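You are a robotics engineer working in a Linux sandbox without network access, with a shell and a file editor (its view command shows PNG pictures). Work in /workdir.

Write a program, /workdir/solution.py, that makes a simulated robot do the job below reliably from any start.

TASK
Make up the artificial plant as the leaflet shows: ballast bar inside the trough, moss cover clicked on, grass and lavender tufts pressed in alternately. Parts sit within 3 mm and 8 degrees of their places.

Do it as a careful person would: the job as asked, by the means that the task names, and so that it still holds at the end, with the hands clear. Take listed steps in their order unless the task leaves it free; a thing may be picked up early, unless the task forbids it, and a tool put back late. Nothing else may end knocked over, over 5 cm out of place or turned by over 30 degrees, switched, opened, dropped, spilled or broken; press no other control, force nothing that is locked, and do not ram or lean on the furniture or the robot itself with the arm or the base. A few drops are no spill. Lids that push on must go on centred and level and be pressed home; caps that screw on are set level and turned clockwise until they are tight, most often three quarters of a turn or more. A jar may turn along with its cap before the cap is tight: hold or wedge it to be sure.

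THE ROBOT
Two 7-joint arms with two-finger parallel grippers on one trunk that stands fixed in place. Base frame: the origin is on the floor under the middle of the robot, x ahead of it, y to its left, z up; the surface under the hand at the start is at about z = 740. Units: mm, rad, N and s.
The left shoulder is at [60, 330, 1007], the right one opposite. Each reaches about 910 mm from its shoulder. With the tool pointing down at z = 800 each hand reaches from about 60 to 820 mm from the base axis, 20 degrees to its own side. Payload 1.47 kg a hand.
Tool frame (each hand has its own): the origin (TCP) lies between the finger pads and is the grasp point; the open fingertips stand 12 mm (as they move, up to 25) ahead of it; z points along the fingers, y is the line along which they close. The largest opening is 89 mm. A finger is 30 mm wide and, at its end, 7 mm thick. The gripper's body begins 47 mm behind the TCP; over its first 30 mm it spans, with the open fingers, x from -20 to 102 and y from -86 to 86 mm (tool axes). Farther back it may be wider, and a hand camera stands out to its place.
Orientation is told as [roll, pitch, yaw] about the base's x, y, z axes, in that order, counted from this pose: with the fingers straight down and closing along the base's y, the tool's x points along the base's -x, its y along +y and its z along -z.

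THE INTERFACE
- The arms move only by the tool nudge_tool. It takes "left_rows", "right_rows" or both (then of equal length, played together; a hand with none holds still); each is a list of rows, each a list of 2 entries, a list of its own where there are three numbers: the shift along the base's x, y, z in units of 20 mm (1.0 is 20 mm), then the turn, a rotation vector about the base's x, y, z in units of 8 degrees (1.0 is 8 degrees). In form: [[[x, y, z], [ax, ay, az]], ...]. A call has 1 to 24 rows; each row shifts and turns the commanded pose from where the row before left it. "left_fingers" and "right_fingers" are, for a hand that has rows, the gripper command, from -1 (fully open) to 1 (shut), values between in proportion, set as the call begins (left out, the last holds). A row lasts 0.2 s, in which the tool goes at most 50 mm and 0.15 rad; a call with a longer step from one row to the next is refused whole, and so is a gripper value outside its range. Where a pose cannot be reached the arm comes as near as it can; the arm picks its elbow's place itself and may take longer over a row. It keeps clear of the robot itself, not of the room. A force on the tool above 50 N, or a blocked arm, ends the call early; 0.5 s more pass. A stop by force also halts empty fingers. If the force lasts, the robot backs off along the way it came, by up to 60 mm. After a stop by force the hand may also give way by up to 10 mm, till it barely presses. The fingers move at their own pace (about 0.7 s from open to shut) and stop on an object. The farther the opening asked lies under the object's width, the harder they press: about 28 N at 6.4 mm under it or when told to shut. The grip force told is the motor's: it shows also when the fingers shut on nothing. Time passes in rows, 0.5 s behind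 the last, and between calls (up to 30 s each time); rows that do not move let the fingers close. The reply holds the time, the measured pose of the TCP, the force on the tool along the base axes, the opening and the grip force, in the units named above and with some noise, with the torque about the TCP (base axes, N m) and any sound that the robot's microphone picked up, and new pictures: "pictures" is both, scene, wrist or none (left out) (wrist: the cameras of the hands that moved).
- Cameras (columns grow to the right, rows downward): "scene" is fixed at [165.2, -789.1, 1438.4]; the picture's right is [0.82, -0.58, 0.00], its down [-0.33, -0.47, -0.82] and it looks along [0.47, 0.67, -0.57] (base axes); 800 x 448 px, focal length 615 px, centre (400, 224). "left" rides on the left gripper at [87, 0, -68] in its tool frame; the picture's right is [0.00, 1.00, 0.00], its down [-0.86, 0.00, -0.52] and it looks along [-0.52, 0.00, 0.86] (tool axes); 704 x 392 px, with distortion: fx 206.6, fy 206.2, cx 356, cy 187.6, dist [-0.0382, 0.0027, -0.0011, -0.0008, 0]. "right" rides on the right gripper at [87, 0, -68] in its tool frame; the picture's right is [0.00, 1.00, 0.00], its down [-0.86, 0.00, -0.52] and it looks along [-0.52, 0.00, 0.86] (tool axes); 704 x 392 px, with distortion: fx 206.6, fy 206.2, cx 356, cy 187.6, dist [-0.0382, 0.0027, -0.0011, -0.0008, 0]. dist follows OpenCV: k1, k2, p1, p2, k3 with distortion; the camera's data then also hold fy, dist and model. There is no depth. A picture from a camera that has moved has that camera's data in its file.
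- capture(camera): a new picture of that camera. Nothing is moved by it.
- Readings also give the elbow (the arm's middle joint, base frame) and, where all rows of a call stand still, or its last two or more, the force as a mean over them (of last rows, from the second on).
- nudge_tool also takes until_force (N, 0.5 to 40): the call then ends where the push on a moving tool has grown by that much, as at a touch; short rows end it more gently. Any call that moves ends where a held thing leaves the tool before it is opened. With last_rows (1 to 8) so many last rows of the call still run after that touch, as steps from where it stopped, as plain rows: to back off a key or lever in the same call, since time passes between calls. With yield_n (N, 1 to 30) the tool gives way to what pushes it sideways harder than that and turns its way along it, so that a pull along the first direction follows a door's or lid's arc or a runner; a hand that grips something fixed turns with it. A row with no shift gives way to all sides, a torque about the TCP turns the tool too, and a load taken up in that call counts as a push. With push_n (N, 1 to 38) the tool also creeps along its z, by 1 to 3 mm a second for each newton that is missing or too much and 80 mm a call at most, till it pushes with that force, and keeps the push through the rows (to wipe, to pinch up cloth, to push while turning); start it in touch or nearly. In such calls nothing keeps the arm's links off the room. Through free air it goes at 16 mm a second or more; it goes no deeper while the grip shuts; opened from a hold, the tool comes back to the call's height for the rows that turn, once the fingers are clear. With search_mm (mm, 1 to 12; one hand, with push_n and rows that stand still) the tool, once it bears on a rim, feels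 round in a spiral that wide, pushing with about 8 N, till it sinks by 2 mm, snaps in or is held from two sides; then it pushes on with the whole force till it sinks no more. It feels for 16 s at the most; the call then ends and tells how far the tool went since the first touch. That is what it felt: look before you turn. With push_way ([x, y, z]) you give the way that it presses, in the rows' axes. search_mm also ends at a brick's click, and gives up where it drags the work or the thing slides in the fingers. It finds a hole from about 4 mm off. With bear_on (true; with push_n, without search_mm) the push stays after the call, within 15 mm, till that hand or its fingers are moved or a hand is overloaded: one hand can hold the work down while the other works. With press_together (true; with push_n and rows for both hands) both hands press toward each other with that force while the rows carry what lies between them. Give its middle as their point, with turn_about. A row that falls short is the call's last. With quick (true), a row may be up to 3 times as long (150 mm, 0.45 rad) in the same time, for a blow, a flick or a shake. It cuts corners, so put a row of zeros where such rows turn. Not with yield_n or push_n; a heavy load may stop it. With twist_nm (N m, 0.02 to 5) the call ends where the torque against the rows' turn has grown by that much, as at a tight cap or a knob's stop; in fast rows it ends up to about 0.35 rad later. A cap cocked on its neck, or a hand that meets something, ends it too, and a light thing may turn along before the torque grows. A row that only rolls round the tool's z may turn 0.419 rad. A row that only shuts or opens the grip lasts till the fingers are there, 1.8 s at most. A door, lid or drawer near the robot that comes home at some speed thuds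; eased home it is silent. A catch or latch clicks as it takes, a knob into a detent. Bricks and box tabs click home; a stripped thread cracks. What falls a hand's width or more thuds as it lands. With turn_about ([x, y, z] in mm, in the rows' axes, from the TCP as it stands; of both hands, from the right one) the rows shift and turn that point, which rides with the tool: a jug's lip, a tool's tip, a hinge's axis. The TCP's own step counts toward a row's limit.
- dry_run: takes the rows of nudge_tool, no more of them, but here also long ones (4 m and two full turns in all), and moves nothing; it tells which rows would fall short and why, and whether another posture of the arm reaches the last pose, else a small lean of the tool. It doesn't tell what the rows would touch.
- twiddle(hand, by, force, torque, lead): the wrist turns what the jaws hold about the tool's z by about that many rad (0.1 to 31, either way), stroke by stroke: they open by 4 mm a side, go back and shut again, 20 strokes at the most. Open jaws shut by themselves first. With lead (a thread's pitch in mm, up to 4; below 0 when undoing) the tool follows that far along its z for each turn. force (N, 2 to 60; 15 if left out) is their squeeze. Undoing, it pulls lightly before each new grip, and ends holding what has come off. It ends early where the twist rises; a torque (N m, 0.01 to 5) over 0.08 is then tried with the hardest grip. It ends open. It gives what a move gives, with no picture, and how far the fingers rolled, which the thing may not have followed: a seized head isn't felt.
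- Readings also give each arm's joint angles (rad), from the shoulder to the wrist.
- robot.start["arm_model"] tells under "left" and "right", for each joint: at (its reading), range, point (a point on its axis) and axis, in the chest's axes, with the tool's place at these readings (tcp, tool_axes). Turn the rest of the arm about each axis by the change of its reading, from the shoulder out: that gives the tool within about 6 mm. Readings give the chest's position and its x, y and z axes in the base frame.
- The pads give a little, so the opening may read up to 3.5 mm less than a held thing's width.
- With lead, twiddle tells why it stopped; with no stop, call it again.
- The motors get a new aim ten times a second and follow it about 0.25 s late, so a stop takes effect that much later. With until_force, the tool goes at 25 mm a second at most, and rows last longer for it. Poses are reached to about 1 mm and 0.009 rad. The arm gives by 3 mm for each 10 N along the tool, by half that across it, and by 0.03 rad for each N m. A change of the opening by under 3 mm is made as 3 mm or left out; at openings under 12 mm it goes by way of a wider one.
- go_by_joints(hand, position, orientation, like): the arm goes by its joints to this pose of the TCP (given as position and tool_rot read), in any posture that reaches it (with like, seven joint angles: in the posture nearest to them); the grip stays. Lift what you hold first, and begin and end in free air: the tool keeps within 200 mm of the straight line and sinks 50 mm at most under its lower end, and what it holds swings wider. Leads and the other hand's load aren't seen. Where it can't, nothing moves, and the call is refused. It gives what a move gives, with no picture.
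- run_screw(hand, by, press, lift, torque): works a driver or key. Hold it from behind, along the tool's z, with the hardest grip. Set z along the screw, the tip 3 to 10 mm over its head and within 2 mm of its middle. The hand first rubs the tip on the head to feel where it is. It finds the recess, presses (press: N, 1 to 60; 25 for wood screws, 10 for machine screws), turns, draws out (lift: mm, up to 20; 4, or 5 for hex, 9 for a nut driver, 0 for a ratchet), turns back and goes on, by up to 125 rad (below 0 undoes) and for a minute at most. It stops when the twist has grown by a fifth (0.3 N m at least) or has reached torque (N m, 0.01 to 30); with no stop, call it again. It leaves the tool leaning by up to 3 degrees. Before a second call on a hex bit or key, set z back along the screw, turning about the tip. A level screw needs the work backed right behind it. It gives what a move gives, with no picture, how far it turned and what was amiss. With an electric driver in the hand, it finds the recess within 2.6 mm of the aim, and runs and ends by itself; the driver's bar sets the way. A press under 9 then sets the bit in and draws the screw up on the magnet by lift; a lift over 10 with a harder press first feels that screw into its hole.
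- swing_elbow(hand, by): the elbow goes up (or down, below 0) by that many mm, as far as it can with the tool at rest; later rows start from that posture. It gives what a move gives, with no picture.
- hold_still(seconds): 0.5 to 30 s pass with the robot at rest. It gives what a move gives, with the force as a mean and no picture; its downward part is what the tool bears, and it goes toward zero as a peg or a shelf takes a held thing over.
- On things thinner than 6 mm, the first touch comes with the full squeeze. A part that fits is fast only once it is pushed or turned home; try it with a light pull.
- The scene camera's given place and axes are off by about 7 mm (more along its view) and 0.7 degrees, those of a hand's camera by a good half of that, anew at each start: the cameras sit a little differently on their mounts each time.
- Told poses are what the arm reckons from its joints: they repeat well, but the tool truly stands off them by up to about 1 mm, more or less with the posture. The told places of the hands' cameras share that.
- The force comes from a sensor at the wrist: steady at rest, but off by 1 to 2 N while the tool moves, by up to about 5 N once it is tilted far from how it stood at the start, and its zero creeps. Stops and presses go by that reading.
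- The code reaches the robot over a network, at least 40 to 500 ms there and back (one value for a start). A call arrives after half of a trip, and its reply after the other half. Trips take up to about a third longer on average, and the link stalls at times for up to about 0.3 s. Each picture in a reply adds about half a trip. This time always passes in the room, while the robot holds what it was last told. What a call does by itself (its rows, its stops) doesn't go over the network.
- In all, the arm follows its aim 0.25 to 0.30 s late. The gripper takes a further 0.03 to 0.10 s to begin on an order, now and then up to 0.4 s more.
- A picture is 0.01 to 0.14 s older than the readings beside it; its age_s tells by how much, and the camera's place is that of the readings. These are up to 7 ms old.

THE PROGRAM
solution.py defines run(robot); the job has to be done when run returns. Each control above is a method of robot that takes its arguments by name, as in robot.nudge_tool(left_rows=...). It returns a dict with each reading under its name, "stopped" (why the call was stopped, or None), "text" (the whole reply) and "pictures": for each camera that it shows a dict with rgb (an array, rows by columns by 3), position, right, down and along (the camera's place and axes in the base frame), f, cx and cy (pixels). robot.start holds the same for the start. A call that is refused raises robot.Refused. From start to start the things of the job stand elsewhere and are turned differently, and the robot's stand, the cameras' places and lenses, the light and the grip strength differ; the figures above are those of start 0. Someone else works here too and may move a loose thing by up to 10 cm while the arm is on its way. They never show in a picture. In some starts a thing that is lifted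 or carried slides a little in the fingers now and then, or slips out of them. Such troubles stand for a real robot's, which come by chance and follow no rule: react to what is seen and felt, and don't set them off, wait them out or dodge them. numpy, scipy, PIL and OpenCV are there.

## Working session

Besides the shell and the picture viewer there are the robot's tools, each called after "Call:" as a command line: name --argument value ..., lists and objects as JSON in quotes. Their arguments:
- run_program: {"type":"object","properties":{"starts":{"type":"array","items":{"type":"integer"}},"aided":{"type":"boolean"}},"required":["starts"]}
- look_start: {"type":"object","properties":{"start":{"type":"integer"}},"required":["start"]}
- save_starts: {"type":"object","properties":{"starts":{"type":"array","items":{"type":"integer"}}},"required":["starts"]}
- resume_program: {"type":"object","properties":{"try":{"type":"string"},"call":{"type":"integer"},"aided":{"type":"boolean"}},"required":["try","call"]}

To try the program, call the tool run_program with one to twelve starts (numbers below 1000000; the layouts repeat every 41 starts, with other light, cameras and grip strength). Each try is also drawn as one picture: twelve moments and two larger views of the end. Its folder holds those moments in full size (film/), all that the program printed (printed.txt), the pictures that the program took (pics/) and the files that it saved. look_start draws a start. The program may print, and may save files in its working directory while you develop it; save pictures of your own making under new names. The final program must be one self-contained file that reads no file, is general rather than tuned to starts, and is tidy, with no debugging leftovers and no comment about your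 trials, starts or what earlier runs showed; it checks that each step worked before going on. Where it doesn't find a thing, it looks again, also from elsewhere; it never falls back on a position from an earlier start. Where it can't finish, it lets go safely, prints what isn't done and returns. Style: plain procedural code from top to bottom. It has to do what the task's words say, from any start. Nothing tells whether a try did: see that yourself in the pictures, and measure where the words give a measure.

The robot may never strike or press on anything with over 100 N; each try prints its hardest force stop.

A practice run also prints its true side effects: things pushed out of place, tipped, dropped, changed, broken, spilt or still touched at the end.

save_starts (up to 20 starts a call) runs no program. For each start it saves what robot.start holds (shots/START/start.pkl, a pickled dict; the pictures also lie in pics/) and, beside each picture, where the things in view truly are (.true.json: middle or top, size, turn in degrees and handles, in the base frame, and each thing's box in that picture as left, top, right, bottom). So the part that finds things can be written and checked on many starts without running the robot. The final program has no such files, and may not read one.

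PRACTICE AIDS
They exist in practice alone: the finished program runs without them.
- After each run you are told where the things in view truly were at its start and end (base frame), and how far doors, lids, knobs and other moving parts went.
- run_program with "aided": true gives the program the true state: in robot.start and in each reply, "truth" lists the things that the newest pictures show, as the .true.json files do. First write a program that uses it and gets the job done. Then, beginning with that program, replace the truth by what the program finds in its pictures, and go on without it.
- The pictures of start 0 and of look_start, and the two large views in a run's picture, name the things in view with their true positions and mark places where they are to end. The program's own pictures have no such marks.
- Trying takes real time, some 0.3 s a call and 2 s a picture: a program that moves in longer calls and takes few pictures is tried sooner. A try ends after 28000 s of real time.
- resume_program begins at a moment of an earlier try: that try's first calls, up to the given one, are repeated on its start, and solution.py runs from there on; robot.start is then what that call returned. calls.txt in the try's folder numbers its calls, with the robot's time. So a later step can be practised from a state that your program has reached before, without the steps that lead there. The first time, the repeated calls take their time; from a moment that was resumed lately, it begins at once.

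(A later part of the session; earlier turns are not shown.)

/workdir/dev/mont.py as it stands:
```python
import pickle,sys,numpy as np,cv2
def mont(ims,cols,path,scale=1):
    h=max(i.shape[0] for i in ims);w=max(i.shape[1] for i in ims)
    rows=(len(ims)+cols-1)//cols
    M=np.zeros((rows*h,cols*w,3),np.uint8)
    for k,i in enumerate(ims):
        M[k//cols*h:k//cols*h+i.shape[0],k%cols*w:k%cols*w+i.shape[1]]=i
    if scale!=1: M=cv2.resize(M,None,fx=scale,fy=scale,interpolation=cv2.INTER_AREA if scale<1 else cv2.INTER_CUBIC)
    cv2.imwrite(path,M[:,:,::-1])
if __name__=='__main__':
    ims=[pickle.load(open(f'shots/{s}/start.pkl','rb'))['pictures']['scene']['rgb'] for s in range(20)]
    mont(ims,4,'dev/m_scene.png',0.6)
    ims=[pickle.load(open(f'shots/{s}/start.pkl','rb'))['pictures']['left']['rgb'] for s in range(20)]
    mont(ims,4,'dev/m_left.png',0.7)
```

```bash
cd /workdir; grep -v -E "^[0-9]+ (box|survey|measure) " runs/020_start18/printed.txt | cut -c1-210 | head -230
```

```text
8 STEP survey () 0
23 STEP calibrate ('right', 'cover') 0
44 calibrate right [ 1.87  3.15  1.33 -0.01 -0.   -0.  ] 19 0.07 <cover [451.8 -36.1 757. ] h15.5>
44 STEP put_bar_in () 0
66 grasp left trough 58.10 [-1.33  0.23  0.05]
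75 put down left <trough [ 480. -180.  790.] h30.0> 5.10
104 grasp right bar 30.00 [-1.47 -0.64  0.07]
106 stopped stopped in row 9 (right hand): the held thing left the tool; the commanded  0.00 [ 646.7 -337.6  850.6]
Setback: the bar slipped out of the right hand.
139 STEP put_bar_in () 1
160 grasp right bar 30.00 [-0.61 -0.09 -0.33]
166 in hand [1.92 0.57 1.59] 0.89 0.88 None None
166 trough aside [ 0.25 -2.39  0.  ] 3.55 0.95
173 bar lowered 0.80 [-0.2, -0.5, -2.4]
182 bar seated [-1.57 -0.32  0.  ] [ 0.    0.   -0.02] 1.00
182 STEP click_cover_on () 0
199 grasp right cover 58.10 [ 0.09  0.23 -0.05]
202 in hand [-0.44 -0.54  0.37] 0.08 1.00 [2, 3, 4, 5] 0.14
202 trough aside [ 0.26 -0.5   0.  ] 0.81 0.49
Setback: the trough has been moved.
241 put down right <cover [ 560. -480.  757.] h0.0> -0.40
266 STEP click_cover_on () 1
289 grasp right cover 58.30 [-1.37 -0.86 -1.05]
295 in hand [-1.13 -0.32  0.25] 0.17 1.00 [2, 3, 4, 5] 0.35
295 trough aside [-0.17 -0.61  0.  ] 1.02 0.49
Setback: the trough has been moved.
341 put down right <cover [ 560. -480.  757.] h0.0> -0.00
363 STEP click_cover_on () 2
385 grasp right cover 58.10 [-0.73  0.51  0.05]
391 in hand [-0.92 -0.55  0.11] 0.01 1.00 [2, 3, 4, 5] 0.22
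391 trough aside [-0.09 -0.92  0.  ] 1.19 0.59
Setback: the trough has been moved.
397 stopped stopped in row 22 (right hand): the held thing left the tool; the commanded 30.70 [ 399.2 -480.6  999.2]
Setback: the cover slipped out of the right hand.
426 STEP click_cover_on () 4
447 grasp right cover 58.10 [-0.05  0.02 -1.15]
454 in hand [-1.31 -0.55  0.2 ] 0.07 1.00 [2, 3, 4, 5] 0.14
454 trough aside [-0.2  -1.74  0.  ] 3.32 0.81
461 feel [0. 0. 0.] [ 0.46 -0.65  6.68] True [0.2, 0.5, 0.8]
463 press 27 ['heard: snap'] [ 486.5 -177.   809.9] [-8.9, -6.4, 25.5]
469 STEP clear_round_planter () 0
469 planter False False
487 grasp right planter 58.10 [-0.18  0.54 -0.15]
494 put down right <planter [ 500.  -240.   799.5] h90.0> 0.30
499 STEP calibrate ('left', 'planter') 0
522 calibrate left [-0.9   0.43 -4.57 -0.   -0.   -0.  ] 17 0.07 <planter [ 500.4 -237.4  799.5] h90.6>
522 STEP survey () 0
544 STEP plant (0,) 0
544 chosen <g [427.7  84.9 752.5] h88 s9 q0.54> left True 1.50 1.51 34
553 examine <g [425.7  89.1 753.5] h88 s11 q1.53> <g [494.3 208.7 758.5] h-140 s-8 q0.47> <g [355.7 123.4 752. ] h-165 s11 q0.58> <g [356.1 220.  752.3] h-57 s10 q0.48>
566 grasp left grass 13.90 [ 1.49 -0.19  0.88]
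584 offered [477.3  38.8 845.8] -9.90 24.30 <g [480.8  16.4 860.6] h-93 s31 q0.72> ('g', [477.0, 10.0, 860.0], -16.0, 27, array([  1.34,   0.47, 102.84]), 88.8, 0.0)
598 offered [446.2  38.6 910.5] 24.30 18.13 <g [444.5  24.  930.1] h-92 s71 q0.97> ('g', [446.0, 22.0, 938.0], -18.0, 7, array([ 4.43, -0.73, 99.39]), 88.8, 0.1)
605 received 76.00 31.90 [2.4, -1.3, 0.0]
627 peg fit [array([ 0. ,  0.2,  0.3, -0. ]), array([ 0.1, -0.1,  0.1, -1.1]), array([0.4, 0.3, 1.2, 0.9]), array([-0.2, -0.3, -0.4,  0. ])] [-0.66  1.72]
627 inspect [18.76  1.04 61.52] [-0.78  0.62 20.99] 3 ('g', [443.0, 14.0, 917.0], 104.0, 26, array([-0.62, -0.08, 23.2 ]), 31.7, 28.4)
Setback: the tuft does not sit well in the right hand.
666 stopped stopped in row 21 (right hand): the held thing left the tool; the commanded 0.00 [409.2 -99.8 882.2]
Setback: the grass slipped out of the right hand.
697 STEP plant (0,) 2
697 chosen <g [357.8 120.1 751.7] h-167 s8 q0.43> left True 1.50 1.73 34
705 examine <g [358.3 223.7 752. ] h-56 s11 q0.61> <g [354.  121.9 753.8] h-168 s11 q1.50>
717 grasp left grass 13.90 [ 0.21 -0.2   0.76]
734 offered [475.2  40.2 845.8] -10.08 9.78 <g [470.2  13.6 855.1] h-90 s45 q0.78> ('g', [475.0, 10.0, 861.0], -23.0, 26, array([  2.42,  -0.93, 101.58]), 88.8, 0.1)
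746 offered [474.9  40.  875.3] 9.78 -2.93 <g [473.5  14.2 893.5] h-85 s78 q1.22> ('g', [475.0, 17.0, 899.0], -25.0, 7, array([-1.09, -0.62, 99.51]), 88.8, 0.1)
762 offered [474.9   0.  845.5] -2.93 -8.80 <g [473.5 -28.6 861. ] h-89 s71 q1.17> ('g', [475.0, -28.0, 863.0], -24.0, 19, array([ -3.14,  -0.09, 101.52]), 88.8, 0.1)
769 received 68.00 32.40 [1.7, -0.9, 0.7]
791 peg fit [array([ 0.2,  0.2,  0.9, -0. ]), array([-0.1,  0. ,  2.7, -0.2]), array([ 0.9,  0.4,  2.7, -0.1]), array([-0.4, -0.2,  1.6,  0.4])] [-0.74  1.18]
791 inspect [-1.62  0.32 64.07] [-0.04  0.12 19.1 ] 3 ('g', [473.0, -35.0, 920.0], 95.0, 1, array([ 0.18, -0.77, 20.9 ]), 32.4, 28.0)
800 socket 0 [0.03 1.41 0.  ] [0, 1, 2] 0.08
806 feel [0. 0. 0.] [-1.33  0.29  0.65] True [0.0, 0.1, -0.5]
810 feel [ 0.   -2.    0.01] [ 0.45 -1.92 -1.58] True [-0.1, -0.3, 0.4]
814 feel [-1.73 -1.   -0.06] [-2.22 -1.11  0.32] True [-0.5, -0.4, 0.5]
820 feel [-1.73  1.   -0.07] [-2.08  0.1   8.52] True [1.2, -0.6, 1.0]
823 press 17 ['heard: snap'] [ 499.6 -354.9  853.1] [-4.2, 0.1, 17.2]
828 STEP plant (2,) 0
828 chosen <g [ 364.1 -169.5  752.2] h-54 s10 q0.48> left True 1.50 6.82 34
844 examine <g [ 365.4 -172.   754. ] h-56 s11 q1.43>
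860 grasp left grass 13.90 [-0.42  0.93 -0.14]
883 offered [474.4  40.2 845. ] -9.99 28.93 <g [475.6  19.7 863.3] h-91 s26 q0.69> ('g', [474.0, 10.0, 859.0], 139.0, 25, array([  2.28,   0.67, 104.09]), 88.8, 0.0)
896 offered [444.5  39.8 909.8] 28.93 20.54 <g [443.3  24.8 931.3] h-85 s73 q1.08> ('g', [444.0, 26.0, 939.0], 136.0, 13, array([ 7.61,  0.86, 98.84]), 88.8, 0.1)
904 received 76.00 31.70 [3.0, -1.2, 0.0]
926 peg fit [array([ 0. ,  0.1,  0.3, -0.1]), array([-0.4, -0. ,  0.2, -4.1]), array([ 0.6,  0.2,  0. , -0. ]), array([ 0. , -0.6,  2.3, 22. ])] [-1.01  2.72]
926 inspect [19.76 -3.14 60.34] [-1.74 -0.55 20.89] 3 ('g', [441.0, 16.0, 945.0], -100.0, 31, array([-1.93, -0.68, 24.1 ]), 31.7, 27.7)
Setback: the tuft does not sit well in the right hand.
977 put down right <g [ 369.6 -156.6  777.7] h120 s55 q1.08> -5.55
1003 STEP plant (2,) 1
1003 chosen <g [ 386.2 -154.8  751.7] h123 s9 q0.39> left True 1.50 2.68 34
1013 examine <g [ 384.6 -150.8  753.6] h125 s11 q1.45>
1027 grasp left grass 13.90 [ 1.42 -1.86 -1.07]
1046 offered [476.4  38.5 843.4] -9.80 22.02 <g [479.9  19.  858.7] h-93 s33 q0.71> ('g', [476.0, 10.0, 859.0], -14.0, 26, array([ -1.  ,   0.36, 104.41]), 88.8, 0.0)
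1062 offered [446.4  38.6 908.6] 22.02 15.37 <g [444.6  25.7 925. ] h-91 s72 q0.95> ('g', [446.0, 23.0, 937.0], -15.0, 6, array([ 1.69, -0.21, 98.42]), 88.8, 0.0)
1069 received 79.00 31.70 [2.8, -1.5, -0.2]
1077 stopped stopped in row 5 (right hand): the held thing left the tool; the commanded  1.70 [444.2  12.7 972.4]
Setback: the grass slipped out of the right hand.
1113 STEP plant (2,) 2
1113 chosen <g [357.7 223.4 751.9] h-56 s11 q0.49> right False 1.50 0.16 52
1124 examine <g [473.8 213.3 759.8] h-126 s26 q0.57> <g [359.8 217.6 753.7] h-56 s11 q1.40> <g [322.5 135.1 751.9] h-52 s9 q0.54>
1138 grasp right grass 32.40 [-1.69  0.44 -0.36]
1146 put down right <g [400.  320.7 760.1] h-90 s-10 q1.40> 1.03
1152 chosen <g [400.  320.8 753.3] h-90 s11 q1.00> left True 1.50 14.76 34
1165 examine <g [403.5 332.3 753.9] h-88 s11 q1.47> <g [482.3 186.4 752.2] h100 s10 q0.55> <l [513.8 315.8 769.5] h77 s-18 q0.42>
1179 grasp left grass 13.90 [ 0.83 -0.48 -1.22]
1196 offered [475.7  39.8 844. ] -9.87 -12.64 <g [473.1   6.6 857.8] h-91 s68 q0.97> ('g', [476.0, 8.0, 858.0], -11.0, 24, array([ 0.05, -0.1 , 98.61]), 88.3, 0.1)
1204 received 67.00 31.70 [2.9, -0.5, -0.4]
1226 peg fit [array([0.1, 0.2, 0.6, 0. ]), array([3.5, 0. , 0.3, 0.4]), array([ 0.5,  0.5,  2.5, -0.1]), array([-0.3, -0.1, -0. , -0.3])] [-0.49  1.46]
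1226 inspect [-4.68  1.14 63.31] [-2.02  0.33 18.39] 3 ('g', [471.0, -3.0, 935.0], 107.0, 2, array([-1.69, -0.15, 20.5 ]), 31.7, 27.9)
1236 socket 2 [0.05 1.21 0.  ] [1, 2, 3] 0.07
1245 feel [0. 0. 0.] [ 0.1  -0.27 -4.01] True [-0.4, -0.7, -0.1]
1249 feel [-0.    2.   -0.04] [ 0.43  2.39 -6.25] True [-0.2, -0.3, -0.4]
1253 feel [1.73 1.   0.08] [ 1.83  0.2  -6.12] True [-0.2, -0.4, -0.1]
1257 feel [ 1.73 -1.    0.12] [ 2.62 -0.8  -5.96] True [-0.1, -0.2, 0.2]
1262 feel [ 0.   -2.    0.04] [-0.17 -1.06  3.9 ] True [0.9, -0.9, 1.1]
1266 feel [-1.73 -1.   -0.08] [-1.51 -1.96 -3.78] True [0.1, 0.1, -0.5]
1270 feel [-1.73  1.   -0.12] [-2.07  1.09 -6.27] True [-0.5, -0.3, -0.3]
1274 feel [-0.    3.8  -0.07] [ 0.94  3.59 -6.34] True [0.0, -0.6, -0.1]
1278 feel [2.23 3.08 0.08] [ 2.32  3.   -6.05] True [-0.3, -0.6, 0.3]
1282 feel [3.61 1.18 0.19] [ 4.04  0.69 -6.2 ] True [0.4, -0.2, -0.2]
1286 feel [ 3.61 -1.17  0.23] [ 4.23 -1.   -6.06] True [0.2, -0.3, 0.2]
1290 feel [ 2.23 -3.07  0.19] [ 2.64 -2.81 -6.22] True [0.0, -0.3, -0.2]
1294 feel [ 0.   -3.8   0.07] [ 0.23 -4.51 -6.13] True [0.1, -0.7, -0.3]
1298 feel [-2.23 -3.08 -0.08] [-2.   -1.86 -0.2 ] True [0.9, -0.2, -0.5]
1302 feel [-3.61 -1.18 -0.19] [-4.02 -1.84 -6.54] True [-0.2, -0.2, -0.1]
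1306 feel [-3.61  1.17 -0.23] [-3.03  0.96 -6.43] True [-0.1, -0.7, 0.1]
1310 feel [-2.23  3.07 -0.19] [-2.03  2.46 -6.39] True [0.1, -0.6, 0.0]
Setback: the grass does not find its seat.
1354 put down right <g [ 350.4 -216.6  777.7] h60 s55 q0.83> 6.98
1377 STEP plant (2,) 3
1377 chosen <g [ 352.5 -224.9  752.2] h63 s10 q0.36> left True 1.50 1.40 34
1387 examine <g [ 350.3 -219.9  753.9] h68 s11 q1.57>
1400 grasp left grass 13.90 [ 0.46 -0.68 -0.39]
1406 stopped stopped in row 16 (left hand): the held thing left the tool; the commanded  0.00 [ 408.2 -104.2  831.5]
Setback: the grass slipped out of the left hand.
1438 STEP plant (2,) 4
1438 chosen <g [ 418.6 -167.9  752.2] h179 s10 q0.44> left True 1.50 1.43 34
1447 examine <g [ 417.3 -164.8  753.6] h177 s11 q1.63>
1461 grasp left grass 13.90 [-0.45 -0.99  0.16]
1477 offered [475.   38.6 845.2] -9.96 -8.58 <g [474.2   9.3 854.9] h-87 s64 q0.94> ('g', [475.0, 10.0, 860.0], -93.0, 25, array([ -0.32,   0.27, 101.14]), 88.8, 0.0)
1484 received 71.00 32.40 [0.1, -1.1, 0.0]
1506 peg fit [array([ 0.3,  0.2,  0.2, -0.1]), array([ 0.1, -0.1,  0.1,  3.5]), array([ 1.2,  0.3,  2. , -1.2]), array([-0.3, -0.2,  1.8,  0. ])] [-0.49  1.86]
1506 inspect [-2.34 -1.02 63.93] [-1.48 -0.25 18.95] 3 ('g', [472.0, -2.0, 941.0], 27.0, 2, array([-2.45, -0.95, 21.7 ]), 32.4, 28.0)
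1516 socket 2 [-0.06  1.37  0.  ] [1, 2, 3] 0.09
1525 feel [0. 0. 0.] [0.45 1.22 4.5 ] True [1.4, -0.2, -1.2]
1531 feel [0.01 2.   0.03] [0.15 1.26 8.2 ] True [-0.2, -0.2, 0.5]
1534 press 17 ['heard: snap'] [ 499.9 -277.   853.6] [-6.9, 0.2, 17.1]
1539 STEP plant (4,) 0
1539 chosen <g [323.8 135.3 751.9] h-52 s9 q0.38> right False 1.50 0.25 52
1549 examine <g [324.6 131.  753.3] h-52 s11 q1.52> <g [474.3 210.7 758.5] h-121 s22 q0.49>
1562 grasp right grass 32.40 [0.56 0.31 0.09]
1571 put down right <g [360.4  80.7 753. ] h-120 s11 q1.52> 0.43
1577 chosen <g [360.4  80.7 753.3] h-120 s11 q1.00> left True 1.50 1.48 34
1589 examine <g [366.3  79.8 753.6] h-118 s11 q1.59>
1603 grasp left grass 13.90 [ 0.37 -0.45  0.48]
1619 offered [474.9  -0.  844. ] -10.07 -9.13 <g [474.9 -29.2 853.5] h-85 s64 q0.92> ('g', [475.0, -30.0, 859.0], -106.0, 25, array([  1.33,   0.68, 100.58]), 88.3, 0.0)
1626 received 71.00 31.20 [-1.1, -1.1, -0.2]
1649 peg fit [array([ 0.2,  0.2,  0.7, -0.1]), array([ 0.1, -0.1,  0.2,  1.7]), array([ 0.4,  0.3,  2.6, -0. ]), array([-0.2, -0.2, -0.2, -0.5])] [-0.7   1.91]
1649 inspect [-2.39 -1.55 63.24] [-2.39 -0.3  18.26] 3 ('g', [474.0, -42.0, 943.0], 15.0, 2, array([-2.27, -0.43, 20.01]), 31.2, 27.4)
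1658 socket 4 [-0.23 -0.2   0.  ] [3, 4] 0.03
1666 feel [0. 0. 0.] [-0.13  0.51 -0.03] True [0.9, 0.3, -0.2]
1672 feel [0.01 2.   0.06] [-0.03  1.25  8.69] True [-0.4, 0.7, -0.5]
1674 press 17 ['heard: snap'] [ 500.6 -198.2  852.6] [-6.1, -0.6, 15.0]
1680 STEP plant (6,) 0
1680 chosen <g [474.3 210.7 758.5] h-121 s22 q0.49> left False 1.50 2.39 52
1690 examine <l [577.8 249.4 824.6] h-107 s-11 q0.65> <g [481.6 211.1 753.5] h-113 s11 q1.56>
1704 grasp left grass 31.70 [ 2.94 -0.99  2.37]
1714 put down left <g [405.3 309.1 770.1] h-120 s40 q1.56> -2.82
1720 chosen <g [400.4 300.7 753.3] h-120 s11 q1.00> left True 1.50 7.06 34
1725 examine <g [353.5 383.  751.8] h179 s11 q0.61>
1725 chosen <g [353.5 383.  751.8] h179 s11 q0.61> left False 1.50 7.64 52
1742 grasp left grass 32.90 [1.12 0.11 0.84]
1752 put down left <g [400.8 380.  753. ] h180 s11 q0.61> -2.03
1757 chosen <g [400.8 380.  753.3] h180 s11 q1.00> left True 1.50 7.06 34
1763 examine <g [398.2 384.9 753.4] h-179 s11 q1.48>
1777 grasp left grass 13.90 [ 0.04 -1.25 -0.61]
1793 offered [475.7  38.8 874.9] -2.11 17.99 <g [473.3  15.7 887.8] h-89 s45 q0.67> ('g', [476.0, 7.0, 891.0], 101.0, 26, array([  1.09,  -1.12, 101.39]), 88.8, 0.0)
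1806 offered [475.6  38.8 910.1] 17.99 18.37 <g [473.7  19.7 928.3] h-89 s65 q0.94> ('g', [475.0, 15.0, 936.0], 100.0, 6, array([ 3.38, -0.85, 95.75]), 88.8, 0.1)
1813 received 75.00 31.90 [2.8, -0.8, 0.5]
1835 peg fit [array([ 0. ,  0.2,  0.2, -0. ]), array([-0.2, -0.1,  1.1, -0.5]), array([0.6, 0.3, 3.1, 2.4]), array([-0.3, -0.4,  2.4, -0. ])] [-0.59  2.23]
1835 inspect [15.9  -0.12 60.56] [ 1.51  0.24 17.92] 3 ('g', [474.0, 8.0, 947.0], -140.0, 20, array([ 1.25,  0.02, 20.5 ]), 31.9, 28.2)
1843 socket 6 [ 0.1  -0.42  0.  ] [5] 0.00
Setback: the planter is not where it was.
1883 stopped stopped in row 10 (right hand): the held thing left the tool; the commanded 0.00 [ 396.3 -300.2  938.7]
Setback: the grass slipped out of the right hand.
1911 STEP plant (6,) 2
1911 chosen <g [ 245.7 -240.1  752.1] h-27 s9 q0.14> left True 1.50 1.55 34
1924 examine <g [ 246.9 -241.3  753.9] h-32 s11 q1.51>
1938 grasp left grass 13.90 [-0.89  0.98  1.48]
1961 offered [474.1  42.  846.1] -9.91 -9.38 <g [472.1  12.4 855.1] h-87 s64 q0.93> ('g', [474.0, 11.0, 861.0], 142.0, 26, array([ -0.11,  -0.48, 101.56]), 88.8, 0.1)
1968 received 72.00 31.90 [2.9, -0.4, -0.6]
1991 peg fit [array([ 0.1,  0.2,  0.7, -0.1]), array([-0.2, -0. ,  2.1,  0.2]), array([ 0.7,  0.3,  3. , -0.4]), array([-0.4, -0.2,  1.8,  0.2])] [-1.04  1.4 ]
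1991 inspect [-2.58 -0.71 64.  ] [-1.76 -0.15 19.01] 3 ('g', [470.0, 0.0, 943.0], -101.0, 1, array([-1.5 , -0.71, 21.8 ]), 31.9, 28.2)
2002 socket 6 [0.35 2.23 0.  ] [5, 6] 0.14
2011 feel [0. 0. 0.] [-0.65  0.01  0.73] True [1.4, 0.2, -1.0]
2016 feel [0.03 2.   0.03] [0.42 1.07 0.16] True [-0.3, -0.3, 0.0]
2020 feel [1.75 0.98 0.04] [ 1.13  1.47 -0.12] True [0.2, -0.7, -0.4]
2025 feel [ 1.72 -1.02  0.02] [ 1.65 -0.42  0.46] True [1.9, -0.2, -1.5]
2029 feel [-0.03 -2.   -0.03] [ 0.51 -2.6  -2.09] True [-0.1, 0.0, -0.1]
2033 feel [-1.75 -0.98 -0.04] [-1.77 -0.87 -2.31] True [0.1, 0.3, -0.1]
2038 feel [-1.72  1.02 -0.02] [-2.17  1.44 -2.28] True [0.3, -0.1, -0.2]
2042 feel [0.05 3.8  0.05] [ 0.26  3.74 -2.21] True [0.2, -0.2, 0.4]
2046 feel [2.27 3.04 0.08] [ 2.18  2.98 -2.08] True [0.0, -0.3, -0.2]
2051 feel [3.63 1.12 0.08] [ 2.82  1.05 -0.2 ] True [-0.2, -0.1, -0.3]
2055 feel [ 3.6  -1.22  0.05] [ 3.27 -0.42 -0.11] True [1.5, -0.9, 0.6]
2060 feel [ 2.19 -3.1   0.  ] [ 2.57 -3.52 -2.46] True [0.1, 0.0, 0.0]
2064 feel [-0.05 -3.8  -0.05] [ 0.15 -4.09 -2.31] True [0.1, -0.3, 0.5]
2068 feel [-2.27 -3.04 -0.08] [-2.33 -3.16 -2.24] True [0.2, 0.0, 0.0]
2072 feel [-3.63 -1.12 -0.08] [-3.8  -0.94 -2.34] True [0.2, -0.5, 0.3]
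2076 feel [-3.6   1.22 -0.05] [-3.67  1.46 -2.31] True [0.2, -0.2, -0.3]
2081 feel [-2.19  3.1  -0.  ] [-2.04  3.64 -2.25] True [-0.1, -0.3, -0.1]
Setback: the grass does not find its seat.
2125 put down right <g [ 350.4 -156.6  777.7] h60 s55 q0.80> 1.99
2157 STEP plant (6,) 3
2157 chosen <g [ 337.5 -173.   751.8] h54 s11 q0.50> left True 1.50 5.53 34
2166 examine <g [ 339.8 -168.1  753.9] h54 s11 q1.63>
2180 grasp left grass 13.70 [-1.92  0.56 -0.34]
2199 offered [474.2  40.9 844.7] -9.91 29.98 <g [475.9  24.5 860.5] h-92 s25 q0.73> ('g', [474.0, 12.0, 860.0], 138.0, 27, array([  1.66,   1.09, 102.09]), 88.8, 0.0)
2213 offered [444.6  40.8 909.6] 29.98 23.65 <g [443.4  28.3 932.1] h-90 s71 q1.08> ('g', [444.0, 28.0, 940.0], 135.0, 13, array([ 7.19,  0.62, 92.92]), 88.8, 0.0)
2220 received 76.00 31.70 [-0.2, -0.8, -0.2]
2242 peg fit [array([-0.1,  0.2,  0.3, -0. ]), array([-0.2, -0.2,  0.3, -2.3]), array([0.3, 0.1, 0.2, 1.4]), array([-0.4,  0. , -0.5,  0. ])] [-0.63  2.06]
2242 inspect [21.09  0.11 59.2 ] [-2.48  0.04 20.86] 3 ('g', [442.0, 18.0, 945.0], -101.0, 32, array([-2.04, -1.14, 23.11]), 31.7, 27.5)
Setback: the tuft does not sit well in the right hand.
2275 stopped stopped in row 11 (right hand): the held thing left the tool; the commanded 0.00 [ 399.6 -481.   999.3]
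Setback: the grass slipped out of the right hand.
2301 STEP plant (6,) 5
2301 chosen <g [ 399.4 -565.6  752.3] h124 s11 q0.40> right False 1.50 0.35 52
2309 examine <g [ 395.9 -564.5  753.6] h127 s11 q1.63>
2322 grasp right grass 32.40 [-0.46 -0.66  1.03]
2334 put down right <g [ 340.  -204.2  766.6] h90 s-25 q1.63> 1.73
2340 chosen <g [ 340.  -200.8  753.3] h90 s11 q1.00> left True 1.50 1.48 34
2351 examine <g [ 336.2 -226.5  753.3] h95 s11 q1.57>
```

```bash
cd /workdir; grep -v -E "^[0-9]+ (box|survey|measure|chosen|examine|grasp|received|feel) " runs/020_start18/printed.txt | cut -c1-230 | tail -32; echo; echo ==== 2; grep -E "^[0-9]+ (offered|peg|inspect|STEP plant)|Setback" runs/020_start2/printed.txt | cut -c1-230; ls runs/020_start18 runs/020_start2
```

```text
2427 inspect [15.41  1.89 62.57] [ 0.27  0.8  20.21] 3 ('g', [473.0, 12.0, 948.0], -11.0, 19, array([ 0.7 ,  0.62, 23.  ]), 31.9, 27.6)
2435 socket 6 [0.28 2.17 0.  ] [5] 0.01
Setback: the planter is not where it was.
2478 put down right <g [399.2 -20.  777.7] h180 s55 q0.73> 2.57
2508 STEP plant (6,) 6
2547 offered [474.   38.6 845.7] -10.08 -9.04 <g [472.5   9.9 854.9] h-90 s64 q0.97> ('g', [474.0, 10.0, 860.0], 42.0, 27, array([  1.79,  -0.45, 103.04]), 88.8, 0.0)
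2577 peg fit [array([ 0.3,  0.3,  0.2, -0. ]), array([ 0.1, -0.1,  0.2,  2.2]), array([ 0.8,  0.3,  0.2, -0.2]), array([-0.1, -0.3, -0.1, -0.2])] [-0.75  1.08]
2577 inspect [-3.62  0.42 66.1 ] [-2.52  0.5  21.11] 3 ('g', [471.0, -3.0, 944.0], 166.0, 1, array([-2.48,  0.34, 22.7 ]), 31.7, 28.0)
2585 socket 6 [-0.25  1.34  0.  ] [5, 6] 0.29
2598 press 17 ['heard: snap'] [ 498.3 -119.1  855.2] [-5.4, -2.6, 15.8]
2604 STEP plant (1,) 0
2651 offered [475.3  39.7 874.6] 13.98 16.59 <l [473.3   5.1 895.9] h-91 s62 q1.13> ('l', [475.0, 8.0, 894.0], -12.0, 32, array([  1.88,  -0.85, 105.67]), 88.8, 0.1)
2682 peg fit [array([0.2, 0.2, 0.1, 0.1]), array([-0.1, -0.2,  0.3, -0.1]), array([ 0.2,  0.2,  0.6, -0.6]), array([-0.4, -0.3,  0.7,  1.4])] [-0.66  1.83]
2682 inspect [-4.21  3.48 69.72] [-1.    1.35 24.89] 3 ('l', [471.0, -6.0, 932.0], 106.0, 5, array([-1.03,  0.93, 27.6 ]), 31.7, 27.8)
2692 socket 1 [0.28 1.9  0.  ] [1] 0.01
2715 press 17 ['heard: snap'] [ 500.  -317.1  859.8] [-4.5, 0.3, 15.2]
2721 STEP plant (3,) 0
2774 put down right <l [400.4   0.7 753. ] h-120 s11 q1.80> 0.05
2821 offered [445.2   0.5 843.8] -10.20 -11.94 <l [443.  -30.  864.3] h-93 s67 q1.31> ('l', [445.0, -26.0, 860.0], -14.0, 28, array([ -0.97,  -0.01, 101.97]), 88.3, 0.2)
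2850 peg fit [array([0.2, 0.3, 0.7, 0.3]), array([-0. , -0.5,  2.2,  0.1]), array([ 0.5, -0. ,  2.2, -1.1]), array([-0.6, -0.5,  1.7,  0.2])] [-0.62  2.36]
2850 inspect [-5.7   4.24 72.42] [-2.11  0.51 27.72] 3 ('l', [442.0, -41.0, 929.0], 105.0, 5, array([-1.1 ,  2.16, 31.01]), 31.7, 28.4)
2859 socket 3 [-0.16 -0.79  0.  ] [3] 0.01
2876 press 17 ['heard: snap'] [ 502.3 -239.   863.3] [-6.9, 0.0, 16.8]
2882 STEP plant (5,) 0
2917 put down left <l [680.  355.8 760.9] h90 s25 q0.34> -1.87
2963 offered [445.3  -0.1 845.1] -10.19 -14.01 <l [443.8 -29.  857.2] h-92 s69 q1.04> ('l', [445.0, -27.0, 857.0], -154.0, 25, array([ -0.22,  -0.54, 105.62]), 88.8, 0.1)
2992 peg fit [array([0.1, 0.1, 0.6, 0. ]), array([-0. , -0.2,  2.6, -0.3]), array([ 0.2,  0.1,  2.5, -0.1]), array([-0.2, -0.4,  1.7,  0.9])] [-0.6   1.72]
2992 inspect [-3.99  1.03 67.81] [-0.49  0.16 22.95] 3 ('l', [443.0, -38.0, 938.0], -32.0, 4, array([-0.35,  0.73, 25.2 ]), 32.4, 28.0)
3001 socket 5 [ 0.12 -1.06  0.  ] [5] 0.01
3014 press 17 ['heard: snap'] [ 499.7 -161.6  857.5] [-6.1, -0.4, 17.5]
3020 STEP free_hands () 0
The plant is made up.

==== 2
184 STEP plant (0,) 0
222 offered [472.3  39.2 844.4] -10.08 -9.81 <g [473.3   8.  855.6] h-89 s65 q0.92> ('g', [472.0, 8.0, 862.0], 7.0, 27, array([ 0.56, -0.83, 99.32]), 88.7, 0.0)
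250 peg fit [array([0.5, 0.5, 0.6, 0. ]), array([ 0.1, -0. ,  0.1, -1.2]), array([0.7, 1.2, 1.2, 0. ]), array([-1.1, -0.7, -0.2,  0.6])] [-0.03 -1.43]
250 inspect [-4.81  1.06 62.75] [-4.49  1.16 17.75] 2 ('g', [470.0, -3.0, 922.0], 128.0, 1, array([-3.4 , -0.97, 17.3 ]), 32.0, 27.7)
287 STEP plant (2,) 0
328 offered [475.9  39.1 845.1] -10.17 -9.50 <g [476.6   6.5 857.9] h-87 s64 q0.97> ('g', [476.0, 9.0, 860.0], -42.0, 27, array([  1.13,   1.16, 101.48]), 88.7, 0.0)
356 peg fit [array([ 0.5,  0.7,  0.7, -0.1]), array([-0.2, -0.2,  0.3, -0. ]), array([0.5, 0.9, 1.1, 0. ]), array([-1.1, -1.1, -0.4,  0.1])] [-0.4  -1.67]
356 inspect [-5.39 -0.19 66.83] [-5.32  1.   21.85] 1 ('g', [474.0, -5.0, 939.0], 75.0, 1, array([-3.63, -0.79, 21.1 ]), 31.3, 27.5)
Setback: the tuft does not sit well in the right hand.
429 STEP plant (2,) 1
474 offered [472.8  40.6 844.5] -9.56 -12.32 <g [472.2  11.5 856.1] h-93 s68 q0.99> ('g', [473.0, 11.0, 861.0], -74.0, 26, array([  1.86,  -0.01, 101.26]), 88.7, 0.2)
502 peg fit [array([0.5, 0.4, 0.6, 0. ]), array([-0.1, -0.1,  0.3, -0.5]), array([0.3, 1.1, 1.4, 0.2]), array([-1.1, -0.8, -0.3,  0.1])] [-0.01 -2.32]
502 inspect [-4.42  1.47 64.91] [-1.74  1.63 19.99] 1 ('g', [472.0, 4.0, 943.0], 44.0, 4, array([-0.19, -0.81, 19.3 ]), 31.3, 27.7)
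Setback: the tuft does not sit well in the right hand.
579 STEP plant (2,) 2
621 offered [474.4  40.5 844.9] -10.01 -12.28 <g [474.4  11.5 855.5] h-90 s67 q0.91> ('g', [474.0, 13.0, 859.0], 148.0, 25, array([  2.6 ,   0.96, 102.13]), 88.7, 0.0)
649 peg fit [array([-0.4,  1.7,  1.8,  0. ]), array([-0.3,  0.3, -0.1,  0.2]), array([0.1, 0.2, 0.5, 0.2]), array([-0.2, -0.4, -0. , -1.1])] [ 0.57 -1.36]
649 inspect [-4.08 -0.44 66.76] [-2.66  0.33 21.79] 3 ('g', [472.0, 2.0, 940.0], -95.0, 2, array([-2.22, -0.56, 22.31]), 32.3, 26.8)
672 STEP plant (4,) 0
725 offered [473.8  43.6 845.3] -9.91 -10.98 <g [473.4  13.1 860.3] h-92 s66 q1.00> ('g', [474.0, 14.0, 862.0], -76.0, 27, array([  0.45,  -1.59, 100.75]), 88.4, 0.0)
756 peg fit [array([0.5, 0.5, 0.6, 0. ]), array([ 0. , -0.1,  0. , -0.7]), array([0.7, 0.3, 0.9, 0. ]), array([-0.9, -0.9, -0.1,  0.6])] [-0.11 -0.95]
756 inspect [-3.91  1.54 65.16] [-2.27  1.25 20.19] 2 ('g', [472.0, 5.0, 940.0], 43.0, 4, array([-0.49, -0.04, 19.8 ]), 31.6, 27.3)
794 STEP plant (6,) 0
836 offered [474.3  39.8 875.6] 14.35 19.81 <g [474.8  17.7 891. ] h-90 s60 q0.88> ('g', [474.0, 16.0, 899.0], 39.0, 12, array([ -7.11,   0.46, 104.97]), 88.7, 0.0)
866 peg fit [array([ 0.7,  0.4,  0.3, -0. ]), array([-0.1, -0. ,  0.2, -0.1]), array([ 0.7,  0.8,  1.1, -0.4]), array([-0.9, -0.7, -0.4,  1.4])] [-0.11 -2.72]
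866 inspect [10.88  0.85 67.63] [-4.05  1.71 25.19] 2 ('g', [471.0, 2.0, 947.0], 158.0, 18, array([-2.29, -1.56, 23.4 ]), 32.0, 27.4)
904 STEP plant (1,) 0
944 offered [444.9   1.1 846.6] -9.39 -14.57 <l [444.5 -32.7 861.7] h-93 s71 q1.02> ('l', [445.0, -27.0, 857.0], 43.0, 25, array([ -0.75,   0.46, 105.32]), 88.7, 0.1)
973 peg fit [array([ 0.7,  0.6,  2. , -0. ]), array([ 0.3, -0. ,  0.2,  0.2]), array([ 0.5,  0.8,  0.7, -0.4]), array([-0.4, -0.6, -1.4,  0.1])] [-0.01 -1.4 ]
973 inspect [-9.41  1.93 73.28] [-5.95  2.21 28.42] 2 ('l', [440.0, -42.0, 931.0], 165.0, 6, array([-4.59, -1.11, 28.28]), 31.6, 27.6)
1012 STEP plant (3,) 0
1053 offered [446.6   0.5 847.2] -9.50 -9.46 <l [446.7 -33.  862.4] h-91 s65 q1.08> ('l', [447.0, -28.0, 859.0], -11.0, 28, array([  0.32,  -0.41, 102.66]), 88.7, 0.0)
1082 peg fit [array([0.7, 0.6, 0.5, 0. ]), array([-0.2,  0.1, -0.1, -0.2]), array([0.4, 0.5, 0.9, 0.5]), array([-0.5, -0.4, -0.6, -0.2])] [ 0.1  -1.07]
1082 inspect [-6.04  1.42 72.05] [-4.35  1.56 27.09] 3 ('l', [443.0, -43.0, 932.0], 106.0, 3, array([-2.83, -0.58, 27.1 ]), 31.6, 28.0)
1123 STEP plant (5,) 0
1167 offered [445.3   0.2 846.9] -9.62 -14.94 <l [446.2 -32.2 863.2] h-83 s71 q1.06> ('l', [445.0, -29.0, 859.0], 15.0, 26, array([ -1.35,   0.42, 104.57]), 88.7, 0.1)
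1195 peg fit [array([ 0.7,  0.7,  0.6, -0.2]), array([-0.2, -0.1,  0.1, -0.7]), array([0.4, 0.8, 3.1, 0.1]), array([-0.7, -0.5, -0.7,  0.6])] [-0.17 -1.43]
1195 inspect [-7.9  -1.06 71.79] [-2.65  0.54 27.13] 1 ('l', [445.0, -40.0, 933.0], 136.0, 8, array([-1.44, -0.76, 26.2 ]), 31.6, 27.1)
Setback: the tuft does not sit well in the right hand.
1269 STEP plant (5,) 1
1309 offered [445.4   0.6 844.2] -10.36 -11.17 <l [445.7 -34.3 864.2] h-94 s66 q1.18> ('l', [445.0, -26.0, 858.0], -166.0, 27, array([  0.76,   1.3 , 102.89]), 88.7, 0.2)
1337 peg fit [array([1. , 0.8, 0.8, 0.1]), array([-0.1,  0. ,  0.1,  1.1]), array([ 0.4,  0.8,  0.5, -0.2]), array([-0.7, -0.4, -1. , -0.3])] [ 0.03 -1.4 ]
1337 inspect [-6.34  1.95 75.51] [-5.58  1.83 30.51] 1 ('l', [442.0, -44.0, 927.0], -45.0, 3, array([-4.24, -0.39, 30.3 ]), 31.6, 28.1)
Setback: the tuft does not sit well in the right hand.
1403 STEP plant (5,) 2
1447 offered [442.9  -0.5 844. ] -10.19 -12.77 <l [445.4 -34.1 867. ] h-88 s68 q1.23> ('l', [443.0, -26.0, 857.0], 4.0, 26, array([ -1.12,  -1.05, 105.06]), 88.7, 0.0)
1475 peg fit [array([ 0.9,  0.6,  1. , -0.1]), array([-0.1, -0.3,  0.1,  0.2]), array([0.4, 0.8, 0.6, 0.2]), array([-0.8, -0.8, -0.5, -1.1])] [-0.17 -0.66]
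1475 inspect [-7.76 -0.29 78.66] [-5.4   0.55 33.73] 1 ('l', [440.0, -44.0, 925.0], 125.0, 4, array([-4.69, -1.04, 32.82]), 32.3, 27.2)
Setback: the tuft does not sit well in the right hand.
1543 STEP plant (5,) 3
1583 offered [443.5  -2.  844.2] -10.07 -12.04 <l [443.3 -32.2 858.8] h-90 s67 q1.19> ('l', [444.0, -30.0, 859.0], -158.0, 25, array([ -1.59,  -0.15, 103.98]), 88.7, 0.0)
1611 peg fit [array([ 1.2,  0.7,  0.5, -0. ]), array([-0.3, -0.1,  0. , -0.1]), array([0.5, 0.6, 1.1, 0.5]), array([-0.3, -0.9, -0.5, -0.2])] [ 0.19 -0.99]
1611 inspect [-5.48  0.93 68.58] [-4.12  1.7  23.61] 2 ('l', [441.0, -42.0, 938.0], -36.0, 2, array([-2.72, -0.68, 23.49]), 32.3, 27.0)
runs/020_start18:
calls.txt
film
film.png
keep_01_offered.pkl
keep_02_offered.pkl
keep_03_inspect.pkl
keep_04_offered.pkl
keep_05_offered.pkl
keep_06_offered.pkl
keep_07_inspect.pkl
keep_08_offered.pkl
pics
printed.txt
solution.py

runs/020_start2:
calls.txt
film
film.png
keep_01_offered.pkl
keep_02_inspect.pkl
keep_03_offered.pkl
keep_04_inspect.pkl
keep_05_offered.pkl
keep_06_inspect.pkl
keep_07_offered.pkl
keep_08_inspect.pkl
pics
printed.txt
solution.py
```

```bash
cd /workdir; cat dev/t_off.py dev/t_insp.py dev/lib.py dev/show.py dev/build.py
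```

```text
import sys; sys.path.insert(0,'/workdir/dev')
from t_insp import *
def cone(im,v,tuft,x0,y0,k,col):
    ax=tuft['axes'][:,0]; ac=S.unit(np.cross(ax,S.along(tuft,45.)-S.camera(v)[0]))
    for sd in(-1,1):
        P=S.project(v,S.along(tuft,np.array(S.PROFILE[0],float))+sd*np.outer(S.PROFILE[1],ac))
        cv2.polylines(im,[np.int32((P-(x0,y0))*k)],False,col,1)
def crop2(v,ts,half=60,k=3):
    c=S.project(v,S.along(ts[0],45.)); x0,y0=int(c[0])-half,int(c[1])-half
    im=cv2.warpAffine(rgb(v),np.array([[k,0,-x0*k],[0,k,-y0*k]],float),(2*half*k,2*half*k),flags=cv2.INTER_LINEAR)
    for t,col in zip(ts,[(255,255,0),(255,0,0),(0,255,255)]): cone(im,v,t,x0,y0,k,col)
    return im
if __name__=='__main__':
    ims=[]
    for f in sorted(glob.glob(sys.argv[1])):
        d=load(f); ims+=[crop2(v,[d['tuft'],d['seen']]) for v in d['views']]
    mont(ims,4,'/workdir/dev/a.png',1)
import sys; sys.path.insert(0,'/workdir/dev')
from lib import *
import pickle,cv2,glob
from mont import mont
reset()
def load(f):
    d=pickle.load(open(f,'rb')); S.state['mount']=d['mount']
    for v in d['views']: v['tint']=v['tint'].astype(np.float32); v['classes']={}
    return d
def rgb(v):
    t=v['tint']; g=t[...,2]
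    return np.clip(np.exp(np.dstack([t[...,0]+g,g,t[...,1]+g]))*120,0,255).astype(np.uint8)
def crop(v,tuft,half=45,k=4,at=30.,cls=None,outline=True):
    c=S.project(v,S.along(tuft,at)); x0,y0=int(c[0])-half,int(c[1])-half
    im=rgb(v) if cls is None else np.dstack([((S.likeness(v,cls)+1)*127).astype(np.uint8)]*3)
    im=cv2.warpAffine(im,np.array([[k,0,-x0*k],[0,k,-y0*k]],float),(2*half*k,2*half*k),flags=cv2.INTER_LINEAR)
    if outline:
        for p in S.project(v,S.on(tuft,S.collar_outline(tuft,S.camera(v)[0])[0])):
            cv2.circle(im,(int((p[0]-x0)*k),int((p[1]-y0)*k)),1,(255,0,0),-1)
    return im
if __name__=='__main__':
    ims=[]
    for f in sorted(glob.glob(sys.argv[1])):
        d=load(f)
        ims+=[crop(v,d['held']) for v in d['views']]
        if len(sys.argv)>2: ims+=[crop(v,d['held'],cls='green') for v in d['views']]
    mont(ims,4,'/workdir/dev/a.png',1)
import glob,sys,types
S=types.ModuleType('S')
def build(pattern='/workdir/src/*.py'):
    return ''.join(open(f).read() for f in sorted(glob.glob(pattern)))
open('/tmp/S.py','w').write(build()+open('/workdir/dev/debug.py').read())
sys.path.insert(0,'/tmp')
import S
import numpy as np
def reset():
    S.state.update(dice=np.random.default_rng(0),table={},mount={h:np.zeros(6) for h in S.HANDS})
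import sys,glob,cv2,os
sys.path.insert(0,'/workdir/dev')
from mont import mont
# show.py run cols scale crop names...
run=sys.argv[1]; run=sorted(glob.glob('/workdir/runs/*'))[-1] if run=='last' else glob.glob(f'/workdir/runs/{run}_*')[0]
cols=int(sys.argv[2]); sc=float(sys.argv[3]); crop=sys.argv[4]
names=sys.argv[5:]
fs=[f for n in names for f in sorted(glob.glob(f'{run}/pics/{n}*.png'))] if names else [f for f in sorted(glob.glob(f'{run}/pics/*.png')) if '/000_' not in f]
ims=[]
for f in fs:
    im=cv2.imread(f)[:,:,::-1].copy()
    if crop!='-':
        l,t,r,b=map(int,crop.split(',')); im=im[t:b,l:r].copy()
    cv2.putText(im,os.path.basename(f)[:-4],(3,12),0,0.4,(255,255,0),1); ims.append(im)
mont(ims,cols,'/workdir/dev/a.png',sc)
import glob,sys
s=''.join(open(f).read()+'\n' for f in sorted(glob.glob('/workdir/src/*.py'))).rstrip()+'\n'
if 'final' in sys.argv: s=''.join(l for l in s.splitlines(True) if not l.rstrip().endswith('# DEBUG'))
else: s+=open('/workdir/dev/debug.py').read()
for extra in [a for a in sys.argv[1:] if a.endswith('.py')]: s+=open(extra).read()
open('/workdir/solution.py','w').write(s); compile(s,'solution.py','exec'); print(len(s.splitlines()),'lines')
```

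```bash
cd /workdir; python3 dev/t_off.py 'runs/020_start18/keep_0[12458]_offered.pkl'
```

```text
(no output)
```

View /workdir/dev/a.png

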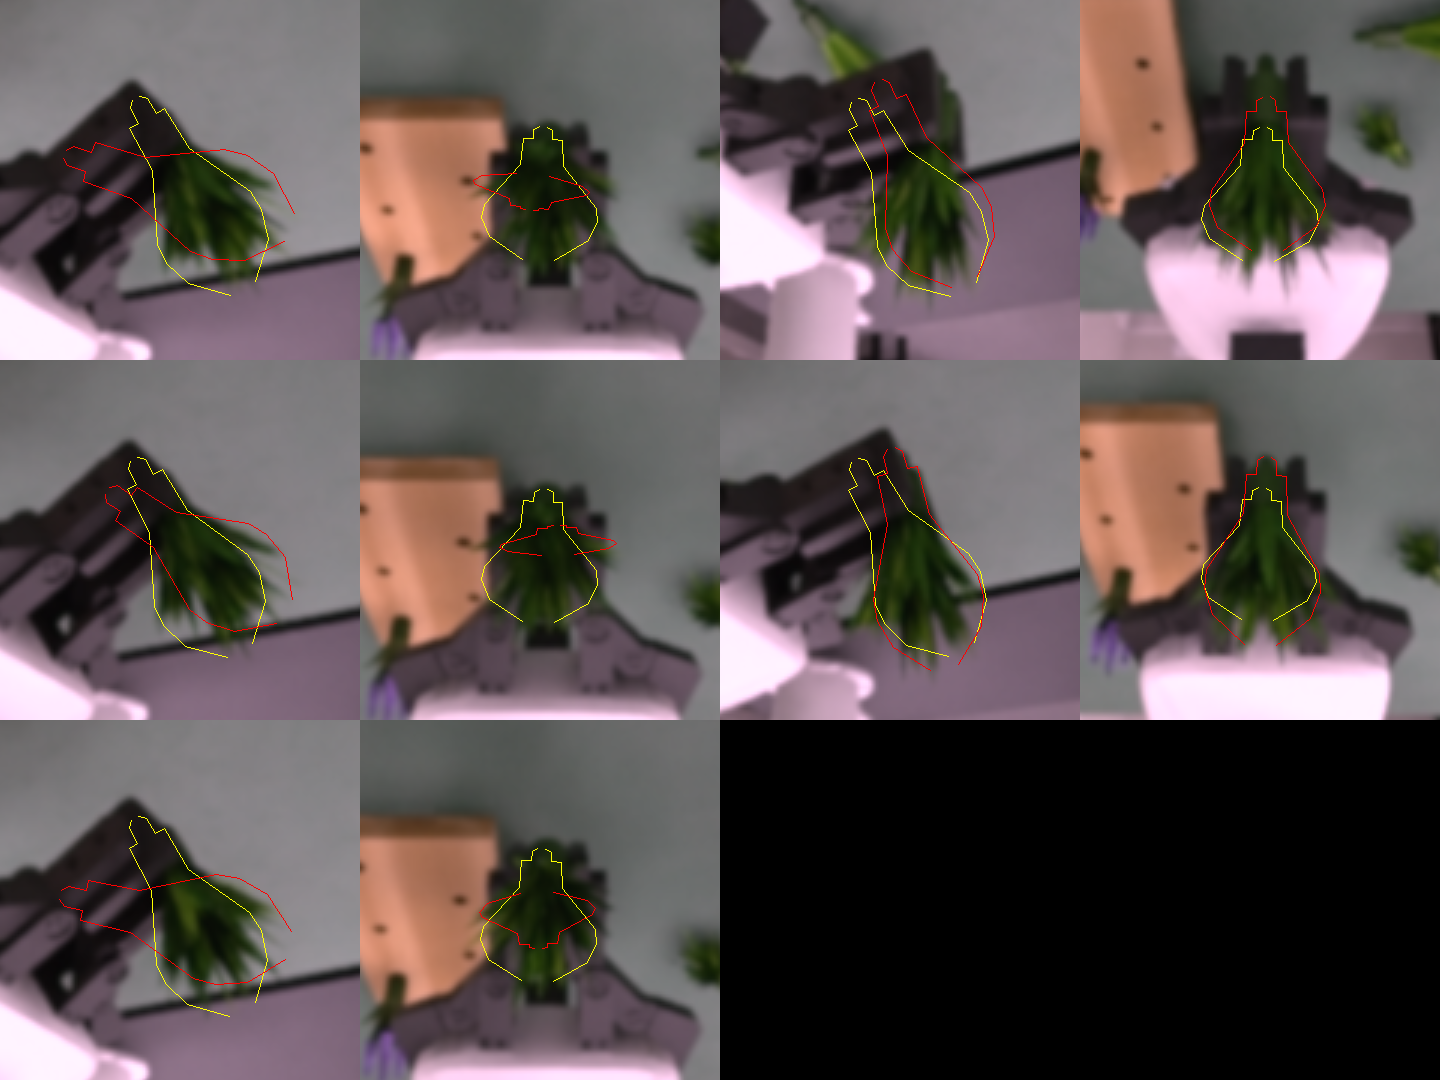

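```bash
cd /workdir; grep -l "search_mm" runs/*/solution.py | head; grep -l "yield_n" runs/*/solution.py | head; ls runs | head -30; for s in 0 1; do grep -E "^[0-9]+ (feel|press|inspect)" runs/019_start$s/printed.txt | cut -c1-150 | tail -30; done
```

```text
002_start1
004_start0
005_start0
006_start0
007_start0
008_start0
009_start0
010_start0
011_start0
012_start0
013_start0
014_start43
014_start47
015_start41
015_start42
015_start44
015_start45
015_start46
015_start49
015_start53
015_start54
015_start55
015_start56
015_start57
015_start59
016_start0
017_start0
018_start0
019_start0
019_start1
250 inspect [-2.97 -2.26 66.13] [-1.51 -0.58 21.18] 3 ('g', [497.0, 18.0, 918.0], 124.0, 2, array([-2.01, -0.95, 21.89]), 32.4, 27.8)
267 press 17 ['heard: snap'] [ 2.59 -1.81 11.16] [-2.6, 0.2, 15.5]
354 inspect [-2.58 -2.48 65.38] [-2.75 -0.65 20.42] 3 ('g', [495.0, 17.0, 940.0], 127.0, 2, array([-3.45, -1.23, 22.09]), 32.0, 27.7)
371 press 17 ['heard: snap'] [ 2.74 -1.66 10.17] [-4.7, -1.6, 16.3]
457 inspect [-2.64 -2.92 67.68] [ 0.84 -1.09 22.85] 3 ('g', [501.0, 18.0, 939.0], 166.0, 4, array([-0.36,  0.04, 23.5 ]), 31.7, 28.2)
475 press 17 ['heard: snap'] [ 2.01 -1.11 11.58] [-5.2, -3.2, 15.5]
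641 inspect [20.88 -0.07 62.54] [ 0.98  0.01 22.18] 3 ('g', [502.0, 30.0, 953.0], 55.0, 26, array([ 0.91,  0.06, 22.41]), 32.4, 28.0)
797 inspect [-3.92 -1.05 65.44] [-3.07 -0.22 20.45] 3 ('g', [493.0, 16.0, 942.0], -127.0, 2, array([-2.73, -0.36, 21.91]), 32.4, 28.0)
821 press 17 ['heard: snap'] [ 3.78 -0.6  11.16] [-6.3, -3.0, 17.4]
910 inspect [-1.13 -1.65 65.86] [ 0.73 -0.59 20.91] 3 ('l', [500.0, 24.0, 938.0], 107.0, 2, array([ 0.45, -0.15, 22.6 ]), 31.7, 27.9)
929 press 17 ['heard: snap'] [ 2.17 -0.22 10.95] [-4.2, -1.2, 15.8]
1011 inspect [-0.38 -1.59 65.68] [-1.11 -0.37 20.7 ] 3 ('l', [500.0, 23.0, 938.0], 106.0, 1, array([-1.12, -0.33, 22.8 ]), 31.7, 27.4)
1030 press 17 ['heard: snap'] [ 0.89 -1.22 10.44] [-5.5, -1.8, 16.9]
1113 inspect [ 1.01  0.81 67.92] [ 2.95  0.16 22.97] 3 ('l', [502.0, 26.0, 943.0], 106.0, 3, array([ 2.16,  0.46, 24.31]), 31.7, 28.2)
1133 press 17 ['heard: snap'] [ 1.54 -0.65 11.27] [-4.8, -2.3, 16.0]
```

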